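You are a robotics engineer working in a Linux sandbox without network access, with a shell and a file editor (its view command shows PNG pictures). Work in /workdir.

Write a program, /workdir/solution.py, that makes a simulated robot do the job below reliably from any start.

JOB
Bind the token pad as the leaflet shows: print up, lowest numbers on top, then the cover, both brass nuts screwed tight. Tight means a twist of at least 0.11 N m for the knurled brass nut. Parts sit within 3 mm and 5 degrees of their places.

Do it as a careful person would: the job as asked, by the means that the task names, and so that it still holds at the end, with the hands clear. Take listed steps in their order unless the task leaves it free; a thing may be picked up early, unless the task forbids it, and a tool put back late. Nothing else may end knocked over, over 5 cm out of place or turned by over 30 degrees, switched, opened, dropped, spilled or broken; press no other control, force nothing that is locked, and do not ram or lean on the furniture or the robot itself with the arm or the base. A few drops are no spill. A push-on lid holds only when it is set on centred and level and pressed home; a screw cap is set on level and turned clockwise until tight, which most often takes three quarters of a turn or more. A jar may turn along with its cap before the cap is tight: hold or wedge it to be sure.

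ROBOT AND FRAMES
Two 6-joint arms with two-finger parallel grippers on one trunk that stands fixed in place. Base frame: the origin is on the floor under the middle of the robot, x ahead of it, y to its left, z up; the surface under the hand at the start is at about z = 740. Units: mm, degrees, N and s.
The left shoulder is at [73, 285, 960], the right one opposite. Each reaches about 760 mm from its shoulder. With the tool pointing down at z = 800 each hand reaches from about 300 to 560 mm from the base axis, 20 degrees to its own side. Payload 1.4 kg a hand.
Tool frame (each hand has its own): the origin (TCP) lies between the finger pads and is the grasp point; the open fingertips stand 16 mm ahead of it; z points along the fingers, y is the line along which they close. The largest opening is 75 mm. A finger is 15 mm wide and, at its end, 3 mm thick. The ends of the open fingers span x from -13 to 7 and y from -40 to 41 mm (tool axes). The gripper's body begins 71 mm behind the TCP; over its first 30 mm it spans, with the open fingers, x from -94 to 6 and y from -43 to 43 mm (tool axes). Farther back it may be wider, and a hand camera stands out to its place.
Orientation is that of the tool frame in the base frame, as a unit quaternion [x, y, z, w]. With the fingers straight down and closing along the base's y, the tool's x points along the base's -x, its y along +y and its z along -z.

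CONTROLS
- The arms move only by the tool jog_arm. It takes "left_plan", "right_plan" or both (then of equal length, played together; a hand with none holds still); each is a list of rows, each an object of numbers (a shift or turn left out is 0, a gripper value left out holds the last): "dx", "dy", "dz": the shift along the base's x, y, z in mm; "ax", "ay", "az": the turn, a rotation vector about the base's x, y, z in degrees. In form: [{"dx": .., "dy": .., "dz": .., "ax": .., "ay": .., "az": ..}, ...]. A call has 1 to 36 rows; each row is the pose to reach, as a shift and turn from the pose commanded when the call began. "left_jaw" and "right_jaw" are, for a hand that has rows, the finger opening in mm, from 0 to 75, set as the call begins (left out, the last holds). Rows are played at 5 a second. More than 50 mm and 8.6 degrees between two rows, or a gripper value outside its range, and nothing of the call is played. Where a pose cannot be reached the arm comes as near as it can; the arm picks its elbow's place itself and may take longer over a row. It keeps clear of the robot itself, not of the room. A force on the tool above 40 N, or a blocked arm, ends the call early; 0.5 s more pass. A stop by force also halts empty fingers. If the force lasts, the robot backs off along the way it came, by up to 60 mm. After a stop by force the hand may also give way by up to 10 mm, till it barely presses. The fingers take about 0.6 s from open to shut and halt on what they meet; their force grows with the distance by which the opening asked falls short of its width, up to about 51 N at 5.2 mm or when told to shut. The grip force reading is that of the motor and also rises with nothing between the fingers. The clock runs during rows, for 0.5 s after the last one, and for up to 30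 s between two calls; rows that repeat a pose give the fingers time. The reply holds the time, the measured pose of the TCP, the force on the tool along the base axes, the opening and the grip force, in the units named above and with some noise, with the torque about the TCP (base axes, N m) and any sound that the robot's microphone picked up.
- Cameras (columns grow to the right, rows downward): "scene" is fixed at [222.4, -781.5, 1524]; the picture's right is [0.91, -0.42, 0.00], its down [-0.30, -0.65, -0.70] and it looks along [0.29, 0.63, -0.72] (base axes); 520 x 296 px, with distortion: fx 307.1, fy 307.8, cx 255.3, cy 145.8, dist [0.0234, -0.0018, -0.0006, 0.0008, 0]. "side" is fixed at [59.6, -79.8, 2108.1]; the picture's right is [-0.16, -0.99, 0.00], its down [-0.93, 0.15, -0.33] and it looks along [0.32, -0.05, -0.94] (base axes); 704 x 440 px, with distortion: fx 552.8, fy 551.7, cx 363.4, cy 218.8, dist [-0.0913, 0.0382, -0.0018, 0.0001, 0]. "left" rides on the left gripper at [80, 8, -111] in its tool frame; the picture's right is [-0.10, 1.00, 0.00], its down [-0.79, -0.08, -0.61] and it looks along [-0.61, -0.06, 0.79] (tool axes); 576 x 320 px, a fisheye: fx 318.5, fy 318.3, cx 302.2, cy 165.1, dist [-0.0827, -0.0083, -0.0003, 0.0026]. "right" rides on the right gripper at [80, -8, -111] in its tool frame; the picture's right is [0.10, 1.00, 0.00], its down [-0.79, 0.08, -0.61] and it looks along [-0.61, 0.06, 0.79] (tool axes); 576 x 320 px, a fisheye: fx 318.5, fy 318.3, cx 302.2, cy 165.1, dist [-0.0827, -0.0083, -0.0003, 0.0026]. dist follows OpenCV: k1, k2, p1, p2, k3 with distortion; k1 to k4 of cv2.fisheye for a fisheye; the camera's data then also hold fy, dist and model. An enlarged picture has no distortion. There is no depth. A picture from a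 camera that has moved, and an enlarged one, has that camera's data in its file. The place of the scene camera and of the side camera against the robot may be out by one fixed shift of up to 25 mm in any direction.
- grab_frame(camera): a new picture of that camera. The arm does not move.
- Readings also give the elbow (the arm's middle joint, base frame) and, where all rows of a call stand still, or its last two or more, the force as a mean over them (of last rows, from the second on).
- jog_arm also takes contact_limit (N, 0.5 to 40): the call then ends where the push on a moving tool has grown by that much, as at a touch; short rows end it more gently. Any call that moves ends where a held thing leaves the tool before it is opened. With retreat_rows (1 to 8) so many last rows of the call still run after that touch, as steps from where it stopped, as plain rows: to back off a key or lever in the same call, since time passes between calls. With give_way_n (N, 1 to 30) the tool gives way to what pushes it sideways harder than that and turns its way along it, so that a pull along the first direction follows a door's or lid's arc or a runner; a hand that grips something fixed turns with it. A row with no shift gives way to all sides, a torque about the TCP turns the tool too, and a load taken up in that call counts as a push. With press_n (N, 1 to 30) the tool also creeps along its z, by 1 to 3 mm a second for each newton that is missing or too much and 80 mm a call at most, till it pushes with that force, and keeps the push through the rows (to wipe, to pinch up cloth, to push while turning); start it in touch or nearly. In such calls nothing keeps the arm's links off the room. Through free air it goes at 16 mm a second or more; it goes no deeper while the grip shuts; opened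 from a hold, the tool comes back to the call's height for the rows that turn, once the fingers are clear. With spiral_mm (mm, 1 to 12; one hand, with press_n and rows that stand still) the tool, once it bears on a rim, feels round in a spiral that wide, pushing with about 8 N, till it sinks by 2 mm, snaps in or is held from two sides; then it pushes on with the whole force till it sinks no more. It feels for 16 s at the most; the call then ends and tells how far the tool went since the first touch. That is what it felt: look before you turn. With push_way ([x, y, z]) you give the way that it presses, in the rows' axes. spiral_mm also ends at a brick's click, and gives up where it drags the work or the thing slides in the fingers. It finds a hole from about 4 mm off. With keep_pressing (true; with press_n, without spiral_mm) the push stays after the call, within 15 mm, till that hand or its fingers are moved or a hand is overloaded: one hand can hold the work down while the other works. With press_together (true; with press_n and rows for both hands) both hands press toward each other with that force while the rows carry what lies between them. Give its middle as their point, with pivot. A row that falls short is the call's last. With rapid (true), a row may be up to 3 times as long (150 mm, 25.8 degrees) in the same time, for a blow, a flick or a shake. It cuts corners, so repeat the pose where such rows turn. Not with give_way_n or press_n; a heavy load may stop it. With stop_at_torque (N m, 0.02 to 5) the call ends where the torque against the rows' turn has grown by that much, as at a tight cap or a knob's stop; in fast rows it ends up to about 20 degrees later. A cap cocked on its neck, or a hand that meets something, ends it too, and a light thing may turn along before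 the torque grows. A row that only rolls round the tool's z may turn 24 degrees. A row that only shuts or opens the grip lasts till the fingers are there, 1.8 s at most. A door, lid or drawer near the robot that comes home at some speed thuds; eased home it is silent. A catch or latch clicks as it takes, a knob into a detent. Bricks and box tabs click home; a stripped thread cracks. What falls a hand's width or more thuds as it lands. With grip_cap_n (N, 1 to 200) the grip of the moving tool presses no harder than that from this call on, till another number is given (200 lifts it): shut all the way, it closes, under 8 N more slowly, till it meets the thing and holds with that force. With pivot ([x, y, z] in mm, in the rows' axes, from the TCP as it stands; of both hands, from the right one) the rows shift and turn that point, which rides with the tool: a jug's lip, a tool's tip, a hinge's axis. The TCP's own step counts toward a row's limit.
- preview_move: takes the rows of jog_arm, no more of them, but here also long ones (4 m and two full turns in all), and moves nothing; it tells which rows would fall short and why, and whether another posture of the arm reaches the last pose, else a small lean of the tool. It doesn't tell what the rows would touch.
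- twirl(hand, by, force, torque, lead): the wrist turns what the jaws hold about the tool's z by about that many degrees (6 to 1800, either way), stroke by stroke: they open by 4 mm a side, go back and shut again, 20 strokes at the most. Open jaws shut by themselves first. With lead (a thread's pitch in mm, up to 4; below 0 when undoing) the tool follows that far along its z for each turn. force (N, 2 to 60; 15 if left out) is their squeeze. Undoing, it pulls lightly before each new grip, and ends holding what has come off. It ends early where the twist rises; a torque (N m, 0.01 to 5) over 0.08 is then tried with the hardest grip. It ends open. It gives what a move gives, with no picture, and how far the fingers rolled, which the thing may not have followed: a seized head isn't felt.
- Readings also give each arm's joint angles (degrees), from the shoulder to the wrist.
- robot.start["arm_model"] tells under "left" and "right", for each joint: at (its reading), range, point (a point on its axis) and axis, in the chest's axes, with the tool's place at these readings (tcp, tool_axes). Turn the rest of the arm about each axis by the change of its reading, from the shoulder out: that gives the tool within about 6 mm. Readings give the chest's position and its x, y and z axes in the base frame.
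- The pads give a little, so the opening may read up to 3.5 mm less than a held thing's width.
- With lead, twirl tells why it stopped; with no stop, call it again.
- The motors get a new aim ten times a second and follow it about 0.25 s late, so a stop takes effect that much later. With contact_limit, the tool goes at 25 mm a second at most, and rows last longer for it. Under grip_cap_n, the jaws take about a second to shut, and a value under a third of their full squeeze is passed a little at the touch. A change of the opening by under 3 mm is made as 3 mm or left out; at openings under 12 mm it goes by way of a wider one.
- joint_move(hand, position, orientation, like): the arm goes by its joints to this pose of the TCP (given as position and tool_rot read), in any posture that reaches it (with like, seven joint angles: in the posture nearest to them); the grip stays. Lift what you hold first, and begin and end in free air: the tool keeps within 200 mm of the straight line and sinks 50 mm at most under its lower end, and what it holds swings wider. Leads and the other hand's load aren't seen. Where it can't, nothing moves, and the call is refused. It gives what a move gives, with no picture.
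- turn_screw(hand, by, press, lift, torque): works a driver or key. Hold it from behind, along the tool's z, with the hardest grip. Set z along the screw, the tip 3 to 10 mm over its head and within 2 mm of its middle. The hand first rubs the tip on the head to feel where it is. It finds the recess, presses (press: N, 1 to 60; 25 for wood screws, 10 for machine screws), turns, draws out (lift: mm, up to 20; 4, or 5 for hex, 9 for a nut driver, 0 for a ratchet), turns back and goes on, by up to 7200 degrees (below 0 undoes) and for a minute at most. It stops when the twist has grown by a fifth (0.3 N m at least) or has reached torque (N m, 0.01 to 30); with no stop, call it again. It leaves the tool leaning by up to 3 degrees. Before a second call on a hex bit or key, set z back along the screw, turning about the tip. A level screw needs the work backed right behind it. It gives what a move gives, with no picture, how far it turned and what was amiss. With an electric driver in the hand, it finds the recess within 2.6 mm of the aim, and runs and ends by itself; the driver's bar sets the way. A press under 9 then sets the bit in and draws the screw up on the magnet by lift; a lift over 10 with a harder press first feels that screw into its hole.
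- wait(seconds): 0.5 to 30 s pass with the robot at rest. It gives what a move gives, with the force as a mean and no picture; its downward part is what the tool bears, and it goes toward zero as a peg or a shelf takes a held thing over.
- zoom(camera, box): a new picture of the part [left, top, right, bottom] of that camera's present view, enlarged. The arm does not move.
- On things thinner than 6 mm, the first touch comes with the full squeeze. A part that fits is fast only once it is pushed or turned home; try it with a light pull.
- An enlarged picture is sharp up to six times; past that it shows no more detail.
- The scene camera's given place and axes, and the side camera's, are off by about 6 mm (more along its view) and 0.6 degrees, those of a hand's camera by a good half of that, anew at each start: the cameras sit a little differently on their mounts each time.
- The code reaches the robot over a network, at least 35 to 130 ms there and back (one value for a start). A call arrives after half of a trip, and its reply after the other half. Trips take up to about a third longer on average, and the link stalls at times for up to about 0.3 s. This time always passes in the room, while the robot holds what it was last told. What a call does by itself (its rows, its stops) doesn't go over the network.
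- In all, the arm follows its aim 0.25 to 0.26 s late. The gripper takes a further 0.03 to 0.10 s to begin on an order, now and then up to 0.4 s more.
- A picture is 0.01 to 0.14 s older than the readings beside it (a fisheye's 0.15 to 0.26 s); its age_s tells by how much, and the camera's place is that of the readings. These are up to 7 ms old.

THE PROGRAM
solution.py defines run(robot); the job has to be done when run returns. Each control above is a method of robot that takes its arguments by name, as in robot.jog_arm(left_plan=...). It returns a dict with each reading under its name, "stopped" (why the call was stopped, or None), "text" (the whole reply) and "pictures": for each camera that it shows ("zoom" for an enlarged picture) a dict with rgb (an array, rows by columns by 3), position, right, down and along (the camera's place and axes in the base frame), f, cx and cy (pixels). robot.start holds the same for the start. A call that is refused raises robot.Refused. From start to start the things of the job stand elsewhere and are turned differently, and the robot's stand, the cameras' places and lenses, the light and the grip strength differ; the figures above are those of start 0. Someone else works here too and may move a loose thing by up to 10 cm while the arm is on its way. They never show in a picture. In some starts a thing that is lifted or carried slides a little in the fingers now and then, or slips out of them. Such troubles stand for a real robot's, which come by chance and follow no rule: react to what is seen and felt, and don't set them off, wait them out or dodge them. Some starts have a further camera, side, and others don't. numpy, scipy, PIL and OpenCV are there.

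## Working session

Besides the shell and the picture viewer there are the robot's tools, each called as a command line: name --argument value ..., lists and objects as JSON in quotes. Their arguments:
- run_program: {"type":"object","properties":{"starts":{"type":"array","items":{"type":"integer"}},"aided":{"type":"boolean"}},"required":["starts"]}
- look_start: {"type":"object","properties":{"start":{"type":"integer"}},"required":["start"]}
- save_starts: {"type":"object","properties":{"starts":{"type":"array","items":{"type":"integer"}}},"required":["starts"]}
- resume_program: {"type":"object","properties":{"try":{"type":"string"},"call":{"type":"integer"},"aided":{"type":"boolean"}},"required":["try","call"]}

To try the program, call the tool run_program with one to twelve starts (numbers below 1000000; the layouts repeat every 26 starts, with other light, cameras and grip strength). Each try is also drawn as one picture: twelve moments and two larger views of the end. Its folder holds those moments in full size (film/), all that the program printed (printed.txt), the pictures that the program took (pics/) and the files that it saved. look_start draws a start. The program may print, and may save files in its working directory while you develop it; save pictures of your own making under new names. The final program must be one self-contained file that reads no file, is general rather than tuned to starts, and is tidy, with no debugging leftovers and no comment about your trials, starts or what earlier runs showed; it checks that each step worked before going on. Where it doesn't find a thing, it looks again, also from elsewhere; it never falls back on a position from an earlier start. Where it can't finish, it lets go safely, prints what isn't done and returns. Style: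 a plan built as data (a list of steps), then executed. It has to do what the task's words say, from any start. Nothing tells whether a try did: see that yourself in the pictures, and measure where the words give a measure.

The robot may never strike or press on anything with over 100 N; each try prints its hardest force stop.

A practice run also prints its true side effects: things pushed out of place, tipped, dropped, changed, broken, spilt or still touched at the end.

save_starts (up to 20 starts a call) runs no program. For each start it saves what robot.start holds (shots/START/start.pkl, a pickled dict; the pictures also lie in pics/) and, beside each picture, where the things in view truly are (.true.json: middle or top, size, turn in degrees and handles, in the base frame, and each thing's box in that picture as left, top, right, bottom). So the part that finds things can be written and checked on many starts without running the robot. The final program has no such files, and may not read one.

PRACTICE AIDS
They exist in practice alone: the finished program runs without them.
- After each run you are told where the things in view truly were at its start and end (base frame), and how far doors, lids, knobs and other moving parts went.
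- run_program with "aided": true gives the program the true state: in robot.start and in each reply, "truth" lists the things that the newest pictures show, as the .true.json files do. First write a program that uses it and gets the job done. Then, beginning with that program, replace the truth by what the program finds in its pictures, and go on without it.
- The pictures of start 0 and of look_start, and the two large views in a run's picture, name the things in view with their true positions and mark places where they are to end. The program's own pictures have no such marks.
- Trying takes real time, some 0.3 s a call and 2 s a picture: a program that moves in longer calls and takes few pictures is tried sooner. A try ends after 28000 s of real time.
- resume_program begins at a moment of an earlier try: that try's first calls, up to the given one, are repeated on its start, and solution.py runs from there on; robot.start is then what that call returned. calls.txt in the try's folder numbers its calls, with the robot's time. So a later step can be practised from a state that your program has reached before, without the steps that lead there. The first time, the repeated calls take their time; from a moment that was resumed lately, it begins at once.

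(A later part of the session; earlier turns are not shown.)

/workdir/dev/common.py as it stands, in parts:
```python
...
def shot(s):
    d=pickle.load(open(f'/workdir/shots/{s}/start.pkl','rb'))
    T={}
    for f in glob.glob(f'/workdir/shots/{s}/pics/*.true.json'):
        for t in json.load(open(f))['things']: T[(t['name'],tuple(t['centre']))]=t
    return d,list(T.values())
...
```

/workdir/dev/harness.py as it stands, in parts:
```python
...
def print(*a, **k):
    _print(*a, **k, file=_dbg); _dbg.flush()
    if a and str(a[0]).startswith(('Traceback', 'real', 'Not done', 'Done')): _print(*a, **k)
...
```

```bash
cd /workdir && cat src/e_bench.py dev/harness.py dev/x_common.py dev/e7.py dev/common.py dev/v2.py
```

```text
# ------------------------------------------------------------- the workplace

WADS = ("blue", "green", "yellow", "pink")
REST_HEIGHT = 14.0
LOOKOUTS = ((0, 270, 990, -5), (55, 270, 990, 0), (45, 340, 1000, 22), (15, 340, 1000, 22), (-20, 330, 1000, 22))


def slab_corners(frame, border=0.0, height=0.0):
    return apply(frame, [(x * (LENGTH / 2 + border), y * (WIDTH / 2 + border), z)
                         for x in (-1, 1) for y in (-1, 1) for z in (0, height)])


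class Bench:
    """Both arms, and what is known of the things on the table."""

    def __init__(self, robot):
        self.link, self.calibration = Link(robot), Calibration()
        self.arms = [Arm(self.link, hand, self.calibration) for hand in HANDS]
        self.slabs = {}
        self.nuts = []
        self.stack = ["board"]

    def level(self, name):
        """The height at which a slab's top is expected."""
        if name in self.stack:
            return TABLE + sum(THICKNESS[below] for below in self.stack[:self.stack.index(name) + 1])
        return TABLE + THICKNESS[name] + (REST_HEIGHT if name == "cover" else 0)

    def park(self, arm):
        arm.travel(arm.radial(*LOOKOUTS[-1]))

    def measure(self, arm, name, guess):
        """A close look at a slab that lies about there; its frame, or None."""
        for _ in range(2):
            view = arm.look(slab_corners(guess, 22, 30 if name == "board" else 0))
            places = search_slab(view, name, guess[2, 3], guess[:2, 3], (170, 170))
            if not places:
                return None
            guess = min((place for place, _ in places), key=lambda place: distance(place, guess))
            fit = fit_slab(view, name, guess, (60, 60, 30, 6, 6, 20), 48)
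            frame, clarity = facing(view, name, fit.frame)
            fit = fit_slab(view, name, frame, (60, 60, 30, 6, 6, 20), 8)
            debug_fit(arm, view, name, fit, places[0][1], clarity)
            if fit.good and clarity > 0.25:
                if name != "cover":
                    in_camera = inverse(view.pose) @ fit.frame
                    self.calibration.observe(arm, view, name, fit, self.level(name))
                    fit.frame = arm.place(view).pose @ in_camera
                self.slabs[name] = fit.frame
                return fit.frame
            if view.shows(view.project(slab_corners(guess))).all():
                break
        return None

    def scan(self, arm, names):
        """Looks for these slabs and for nuts in a wide picture from where the arm is; gives the slabs found."""
        view, found = arm.look(), []
        for name in names:
            for guess, share in search_slab(arm.place(view), name, self.level(name)):
                near = distance(guess, view.pose) < 620 and guess[0, 3] < 790
                if share > 0.5 and near and self.measure(arm, name, guess) is not None:
                    found.append(name)
                    break
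        for nut in search_nuts(arm.place(view)):
            debug('nut', nut[:3, 3])
            if distance(nut, view.pose) < 620:
                self.nuts = [other for other in self.nuts if distance(other, nut) > 21] + [nut]
        return found

    def survey(self):
        for arm in self.arms:
            self.park(arm)
        for arm in self.arms:
            arm.calibrate_camera()
            for lookout in LOOKOUTS:
                arm.travel(arm.radial(*lookout))
                self.scan(arm, [*WADS, "board", "cover"])


# ======== development harness ========
import pickle as _pickle, time as _time, traceback as _tb
class _Log:
    def __init__(s, robot):
        s._r = robot; s.start = robot.start; s.Refused = robot.Refused; s.log = [('start', {}, s._strip(robot.start))]; s.n = 0
    def _strip(s, r):
        o = {k: v for k, v in r.items() if k != 'pictures'}
        o['pictures'] = {c: {k: v for k, v in p.items() if k != 'rgb'} for c, p in r.get('pictures', {}).items()}
        return o
    def __getattr__(s, name):
        f = getattr(s._r, name)
        def g(**kw):
            s.n += 1
            try:
                r = f(**kw)
            except s.Refused as e:
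                s.log.append((name, kw, {'refused': str(e)})); print('REFUSED', s.n, name, e); raise
            s.log.append((name, kw, s._strip(r)))
            for c, p in r.get('pictures', {}).items():
                p['call'] = s.n
            return r
        return g
_run = run
def run(robot):
    L = _Log(robot); globals()['LOG'] = L
    t = _time.time()
    try:
        _run(L)
    except Exception:
        print(_tb.format_exc())
    finally:
        _pickle.dump(L.log, open('log.pkl', 'wb'))
        print('real', round(_time.time() - t), 'calls', L.n)
_dbg = open('dbg.txt', 'w')
_print = print
def print(*a, **k):
    _print(*a, **k, file=_dbg); _dbg.flush()
    if a and str(a[0]).startswith(('Traceback', 'real', 'Not done', 'Done')): _print(*a, **k)
np.set_printoptions(suppress=True, precision=2, linewidth=190)
def debug(*a):
    print(LOG.n, *a)
def debug_view(arm, view, hulls):
    LOG.log[-1][2]['view'] = dict(pose=view.pose.copy(), tool=arm.tool(), width=float(arm.reading('width')), cast=view.cast, hand=arm.hand, hulls=hulls)
    view.call = LOG.n
def debug_fit(arm, view, name, fit, *more):
    LOG.log[view.call][2].setdefault('fits', []).append((name, inverse(view.pose) @ fit.frame))
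    debug('fit', arm.hand, name, fit.good, fit.support, fit.frame[:3, 3], round(yaw_of(fit.frame), 2), 'tilt', round(tilt_of(fit.frame), 2), np.array(more))
def debug_round(view, frame, targets, score, found, errors):
    LOG.log[view.call][2].setdefault('marks', []).append(targets)
    LOG.log[view.call][2].setdefault('rounds', []).append(inverse(view.pose) @ frame)
    debug('round', frame[:3, 3], 'tilt', round(tilt_of(frame), 2), 'score', round(float(score), 2), 'found', round(found, 2), 'err', round(float(np.median(abs(errors))) if len(errors) else 9, 3))

def grasp_pose(offset, yaw, pitch, depth):
    tool = pointing((0, 0, 0), yaw, pitch)
    lowest = apply(tool, [(7, 0, 16), (-8, 0, 16)])[:, 2].min()
    contact = apply(tool, (7 * np.clip(pitch / 45, -1, 1) - 0.5, 0, 16))
    return shifted(tool, [offset - contact[0], -contact[1], -depth - lowest])
def say(a,tag=''):
    debug(tag, a.tool()[:3,3], 'F',a.reading('wrist_force'),'M',a.reading('moment'),'w',a.reading('width'),a.reading('grip_force'))
def best(arms,F,depth,offs=(0,),yaws=(0,180),ps=(0,10,20,30,38,45)):
    c=[(abs(p)+abs(o)*.3,a,grasp_pose(o,y,p,depth),(o,y,p)) for a in arms for o in offs for y in yaws for p in ps]
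    c=[x for x in c if x[1].margin(F@x[2])>4]
    x=min(c,key=lambda x:x[0]); debug('grasp',x[1].hand,x[3]); return x[1],x[2]
def inhand(a,name,guess):
    F=a.tool()@guess
    v=a.look(slab_corners(F,10)); fit=fit_slab(v,name,F,(30,10,15,8,12,8),24); debug_fit(a,v,name,fit)
    rel=inverse(a.tool())@fit.frame; debug('inhand',difference(inverse(guess)@rel,np.eye(4)))
    return rel
def pick(b,a,name,g,force=20):
    a.travel(a.raised(b.slabs[name]@g)); F=b.measure(a,name,b.slabs[name])
    a.straight(shifted(F@g,16*UP)); F=b.measure(a,name,F)
    a.settle(shifted(F@g,14*UP),[[0,0,16]],1.0); say(a,'pre')
    a.straight(F@g,step=5); say(a,'down'); debug('miss',difference(a.tool(),F@g))
    inhand(a,name,inverse(g))
    a.jaws(0,grip_cap_n=force); say(a,'shut')
    a.load=apply(inverse(g),slab_corners(np.eye(4),0,-THICKNESS[name]))
    a.straight(shifted(a.tool(),20*UP),step=5); a.rise(); say(a,'up')
    return inhand(a,name,inverse(g))
def put(b,a,name,rel,F):
    T=F@inverse(rel)
    a.travel(a.raised(T)); a.straight(shifted(T,12*UP)); a.straight(shifted(T,0.5*UP),step=4); say(a,'put')
    a.jaws(OPEN); a.load=np.zeros((0,3)); a.rise(); b.measure(a,name,F)

def run(robot):
    b=Bench(robot); L,R=b.arms
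    for a in b.arms: b.park(a)
    for a in b.arms:
      for T in (a.radial(37,400,840,0),):
        a.travel(T)
        def backed(t,lift,k): return a.truly(a.posture_for(shifted(t,lift*UP))+np.array([1.3,0,0,0,1,1])*k)
        for tag,lift,k,n,kw in (('1row',30,2,1,{}),('3row',30,2,3,{}),('8row',30,2,8,{}),('vert3',30,0,3,{}),('vert8',30,0,8,{}),('slow',20,1.5,20,{}),('dither',0,0,0,{})):
            o=[]
            for i in range(7):
                t=a.tool(); near=backed(t,lift,k)
                if n: a.play([between(t,near,.5),near,near]+[between(near,t,(j+1)/n) for j in range(n)]+[t,t],**kw)
                else:
                    q=a.posture(); v=np.array([1,-1,-2,-1,1,1.])
                    a.play([a.truly(q+v*x) for x in (1.5,-1.3,1.1,-1,.9,-.8,.7,-.6,.5,-.4,.3,-.2,.1,0,0)])
                d=difference(a.tool(),T); r=turn(UP,-a.azimuth(T[:3,3])); o.append([*(r@d[:3]),*(r@d[3:])])
            o=np.array(o[1:]); debug(a.hand,tag,o.mean(0),o.std(0,ddof=1))
      b.park(a)
import pickle, json, glob, os, sys
def lib(*names):
    g={}
    for n in names: exec(compile(open(f'/workdir/src/{n}.py').read(),f'src/{n}.py','exec'),g)
    return g
def shot(s):
    d=pickle.load(open(f'/workdir/shots/{s}/start.pkl','rb'))
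    T={}
    for f in glob.glob(f'/workdir/shots/{s}/pics/*.true.json'):
        for t in json.load(open(f))['things']: T[(t['name'],tuple(t['centre']))]=t
    return d,list(T.values())
def load(run):
    import cv2
    d=glob.glob(f'/workdir/runs/{run}*')[0]
    L=pickle.load(open(d+'/log.pkl','rb'))
    files=sorted([f for f in glob.glob(d+'/pics/*.png') if not os.path.basename(f).startswith('000_')], key=lambda f:int(os.path.basename(f).split('_')[0]))
    ps=[p for n,k,r in L[1:] for c,p in r.get('pictures',{}).items()]
    if len(ps)!=len(files): print('picture count differs',len(ps),len(files))
    for p,f in zip(ps[::-1],files[::-1]): p['file']=f
    for c,p in L[0][2]['pictures'].items(): p['file']=d+f'/pics/000_{c}.png'
    return L
def pic(L,n,cam=None):
    import cv2
    ps=L[n][2]['pictures']; p=dict(ps[cam] if cam else list(ps.values())[0])
    p['rgb']=cv2.imread(p['file'])[:,:,::-1].copy()
    return p
from common import *; from draw import *
import cv2, numpy as np
G=lib('a_geom','b_cam','c_vision'); globals().update(G)
def getview(L,n):
    r=L[n][2]; v=View(pic(L,n)); d=r['view']; v.pose=d['pose']; v.tool=d['tool']; v.width=d['width']; v.hand=d['hand']
    return read_colours(v,d['cast'],[apply(d['tool'],h) for h in d.get('hulls',gripper_hulls(d['width']))])
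if __name__=='__main__':
    run,cols,sc,g=sys.argv[1],int(sys.argv[2]),float(sys.argv[3]),float(sys.argv[4])
    L=load(run); ims=[]
    ns=[n for n,(a,k,r) in enumerate(L) if n and r.get('view')]
    sel=[]
    for a in sys.argv[5:]:
        if a=='wide': sel+=[n for n in ns if L[n][1]['box'][2]-L[n][1]['box'][0]>440]
        elif '-' in a: lo,hi=map(int,a.split('-')); sel+=[n for n in ns if lo<=n<=hi]
        else: sel.append(int(a))
    for n in sel or ns:
        v=getview(L,n); im=(255*(v.rgb[:,:,::-1]/255.)**(1/g)).astype(np.uint8).copy()
        for name,F in L[n][2].get('fits',[]): draw_fit(G,v,name,v.pose@F,im)
        for P in L[n][2].get('marks',[]):
            for p in P: cv2.circle(im,(int(p[0]*16),int(p[1]*16)),12,(255,0,255),-1,cv2.LINE_AA,4)
        cv2.putText(im,str(n),(4,26),0,1.0,(0,255,255),2); ims.append(im)
    tile(ims,cols,'/workdir/dev/t.png',sc)
```

View /workdir/start0/pics/000_side.png

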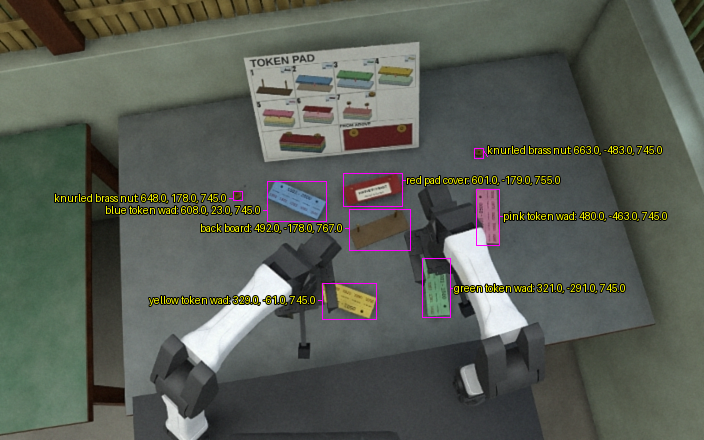

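```bash
cd /workdir && cat dev/t_reach.py dev/t_round.py; python3 - <<'E'
import sys; sys.path.insert(0,'dev')
from common import *
d,T=shot(0)
for t in T: print({k:v for k,v in t.items() if k!='box'})
E
cat runs/010_start0/dbg.txt | tail -60; ls runs/010_start0
```

```text
from common import *
G=lib('a_geom','b_cam','c_vision','x_motion'); globals().update(G)
import itertools
K={h:Kinematics(ARM_MODEL[h],np.array([0,0,960.])) for h in HANDS}
def grasps(offs,pitches,skew=0,lean=0):
    out=[];par=[]
    for o,f,p,sk,le in itertools.product(offs,(0,180),pitches,{-skew,skew},{-lean,lean}):
        T=down(o,0,0,f+sk,p); T=pose(T[:3,3],turn([1,0,0],le)@T[:3,:3])
        out.append(T@pose((-3,0,-14))); par.append((o,f,p,sk,le))
    return np.array(out),par
for s in range(26):
    d,T=shot(s); line=[]
    for t in sorted(T,key=lambda t:t['name']):
        if 'wad' in t['name'] or 'pad cover' in t['name']:
            F=flat_pose(*t['centre'][:2],t['foot_top_z'][1]-6,t['yaw'])
            res=None
            for lab,(offs,ps,sk,le) in dict(easy=((-20,0,20),(-10,0,10,20),0,0),p35=((-45,0,45),(20,35),0,0),p45=((-60,0,60),(35,45),0,0),sk15=((-60,0,60),(35,45),15,0),sk15le7=((-60,0,60),(35,45),15,7),sk30=((-60,0,60),(35,45),30,0),sk45=((-60,0,60),(35,45),45,0),sk60=((-60,0,60),(35,45),60,0)).items():
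                g,par=grasps(offs,ps,sk,le)
                m={h:K[h].solve(F@g)[1].max() for h in HANDS}
                if max(m.values())>4: res=lab; break
            if res!='easy': line.append(f"{t['name'][:4]}:{res}")
    print(s,*line)
from v2 import *
np.set_printoptions(suppress=True,precision=2,linewidth=190)
ims=[];im=None
def dr(view,frame,targets,score,found,errors):
    im=view.rgb[:,:,::-1].astype(np.uint8).copy()
    for p in targets: cv2.circle(im,(int(p[0]*16),int(p[1]*16)),24,(255,0,255),-1,cv2.LINE_AA,4)
    ims.append(im); print('   score',round(float(score),2),'found',round(found,2),'err',np.median(abs(errors)).round(3),'sil',errors[:48].mean().round(3),'bore',errors[48:].mean().round(3) if len(errors)>48 else '')
G['debug_round']=dr
for run in ('010_start0','010_start6','010_start3'):
    L=load(run)
    for n in range(60,80):
        r=L[n][2]
        if 'view' not in r or 'fits' in r or L[n][1]['box'][2]-L[n][1]['box'][0]>150: continue
        v=getview(L,n); ray=v.ray(np.array([288,288.])); g=pose(v.pose[:3,3]+ray*(746-v.pose[2,3])/ray[2]+5*UP)
        f=fit_round(v,g,NUT_PROFILE,(20,20,10,.3,.3,.01))
        print(run,n,None if f is None else (f[:3,3],round(tilt_of(f),2)))
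tile(ims,5,sc=0.5)
{'name': 'back board', 'centre': [492.0, -178.0, 767.0], 'size': [150.0, 54.0, 55.0], 'yaw': -77.0, 'tilt': 0, 'foot_top_z': [740.0, 795.0]}
{'name': 'blue token wad', 'centre': [608.0, 23.0, 745.0], 'size': [150.0, 54.0, 10.0], 'yaw': -124.0, 'tilt': 0, 'foot_top_z': [740.0, 750.0]}
{'name': 'green token wad', 'centre': [321.0, -291.0, 745.0], 'size': [150.0, 54.0, 10.0], 'yaw': 174.0, 'tilt': 0, 'foot_top_z': [740.0, 750.0]}
{'name': 'yellow token wad', 'centre': [329.0, -61.0, 745.0], 'size': [150.0, 54.0, 10.0], 'yaw': 60.0, 'tilt': 0, 'foot_top_z': [740.0, 750.0]}
{'name': 'pink token wad', 'centre': [480.0, -463.0, 745.0], 'size': [150.0, 54.0, 10.0], 'yaw': -11.0, 'tilt': 0, 'foot_top_z': [740.0, 750.0]}
{'name': 'red pad cover', 'centre': [601.0, -179.0, 755.0], 'size': [150.0, 54.0, 3.0], 'yaw': -84.0, 'tilt': 0, 'foot_top_z': [754.0, 757.0]}
{'name': 'knurled brass nut', 'centre': [648.0, 178.0, 745.0], 'size': [22.0, 22.0, 11.0], 'yaw': -53.0, 'tilt': 0, 'foot_top_z': [740.0, 751.0]}
{'name': 'knurled brass nut', 'centre': [663.0, -483.0, 745.0], 'size': [22.0, 22.0, 11.0], 'yaw': 33.0, 'tilt': 0, 'foot_top_z': [740.0, 751.0]}
{'name': 'cover rest', 'centre': [601.0, -179.0, 747.0], 'size': [112.0, 40.0, 14.0], 'yaw': -84.0, 'tilt': 0, 'foot_top_z': [740.0, 754.0]}
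102 fit right green True [1. 1. 1. 1. 1. 1.] [ 327.1  -291.5   749.58] 173.88 tilt 0.01 [0.97 0.67]
102 cal right green False [ 0.64  0.01 -0.42  0.   -0.01  0.01] 0.3
104 fit right green True [1.   0.96 1.   1.   1.   1.  ] [ 326.54 -290.71  749.67] 174.06 tilt 0.11 [0.96 0.67]
104 cal right green False [-0.17  0.8  -0.33 -0.11 -0.    0.18] 0.8
105 settle [ 0.97  0.26 -1.19]
106 settle [-0.25 -0.41 -0.03]
106 pre [ 325.87 -291.05  772.29] F [0.7 0.1 1.3] M [-0.04 -0.02  0.  ] w 75.0 0.0
107 down [ 324.61 -290.97  757.99] F [-1.3  0.3  0.7] M [-0.03  0.   -0.02] w 75.0 0.0
107 miss [-1.49 -0.32 -0.33  0.22  0.16 -0.21]
108 fit right green True [1.   0.96 1.   1.   1.   1.  ] [ 326.33 -291.22  750.08] 173.86 tilt 0.18 []
108 inhand [-1.26  0.08  0.6   0.27  0.15  0.01]
109 shut [ 324.92 -291.38  757.18] F [-0.6 -0.5 -0.3] M [0.01 0.03 0.01] w 53.5 19.6
111 up [ 323.24 -290.58  830.28] F [-3.2 -0.5 -1.9] M [ 0.   -0.06  0.03] w 53.5 19.5
112 fit right green True [1.   0.92 0.59 0.68 1.   1.  ] [ 324.94 -290.7   823.36] 173.83 tilt 0.4 []
112 inhand [-1.27 -0.06  1.61  0.2   0.26 -0.02]
124 put [ 320.95 -291.37  758.5 ] F [-0.3  1.   0.1] M [-0.02  0.03  0.02] w 53.5 19.7
127 fit right green True [1. 1. 1. 1. 1. 1.] [ 321.81 -290.55  750.15] 171.33 tilt 0.13 [0.96 0.67]
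127 cal right green False [-4.85  0.69  0.15 -0.1   0.08 -2.6 ] 83.5
127 cal right green True [-0.    0.    0.15 -0.09  0.08  0.  ] 0.0
128 grasp right (0, 165, 30)
130 fit right cover True [1. 1. 1. 1. 1. 1.] [ 607.47 -179.79  755.9 ] -84.63 tilt 0.32 [0.95 1.  ]
132 fit right cover True [1.   1.   1.   1.   0.81 1.  ] [ 606.82 -179.24  755.77] -84.58 tilt 0.34 [0.96 1.  ]
133 settle [-1.25  1.36 -2.93]
134 settle [ 1.03 -0.76 -1.76]
135 settle [ 0.5  -0.3  -2.22]
136 settle [-1.86  0.01 -3.3 ]
137 settle [0.65 0.05 3.14]
138 settle [-0.7   0.24  0.24]
138 pre [ 605.39 -183.37  780.35] F [-1.  -0.2 -0.1] M [-0.03  0.    0.  ] w 74.5 0.0
139 down [ 607.21 -183.62  766.67] F [-2.2  0.2 -0.2] M [ 0.    0.03 -0.02] w 74.5 0.1
139 miss [ 1.12  0.01  0.56  0.12 -0.31  0.06]
140 fit right cover True [0.96 0.96 1.   1.   1.   0.75] [ 606.98 -179.85  755.68] -84.61 tilt 0.37 []
140 inhand [ 0.56 -1.07 -0.65 -0.36 -0.06 -0.08]
141 shut [ 606.33 -183.61  765.13] F [-1.9 -1.   0.3] M [ 0.02 -0.02  0.01] w 54.6 19.5
143 up [ 594.07 -187.33  861.76] F [-0.6  0.6 -1.5] M [-0.02 -0.03  0.02] w 54.6 19.2
144 fit right cover True [0.62 1.   0.77 0.68 0.94 1.  ] [ 595.08 -179.05  852.83] -94.65 tilt 0.45 []
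144 inhand [ -3.81   0.68   1.35  -0.18  -0.45 -10.12]
REFUSED 145 jog_arm row 8 steps farther than a row can; nothing moved
Traceback (most recent call last):
  File "solution.py", line 924, in run
    _run(L)
    ~~~~^^^
  File "solution.py", line 894, in run
    put(b,a,'cover',rel,b.slabs['cover'])
    ~~~^^^^^^^^^^^^^^^^^^^^^^^^^^^^^^^^^^
  File "solution.py", line 865, in put
    a.travel(a.raised(T)); a.straight(shifted(T,12*UP)); a.straight(shifted(T,0.5*UP),step=4); say(a,'put')
    ~~~~~~~~^^^^^^^^^^^^^
  File "solution.py", line 684, in travel
    stopped = any(self.play(frames[i:i + 36]) for i in range(0, len(frames), 36))
  File "solution.py", line 684, in <genexpr>
    stopped = any(self.play(frames[i:i + 36]) for i in range(0, len(frames), 36))
                  ~~~~~~~~~^^^^^^^^^^^^^^^^^^
  File "solution.py", line 643, in play
    reply = self.link.call("jog_arm", **{f"{self.hand}_plan": rows}, **options)
  File "solution.py", line 559, in call
    raise Trouble(f"{control} was refused: {refusal}") from None
<run_path>.Trouble: jog_arm was refused: row 8 steps farther than a row can; nothing moved

real 175 calls 145
calls.txt
dbg.txt
film
film.png
log.pkl
pics
printed.txt
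solution.py
```

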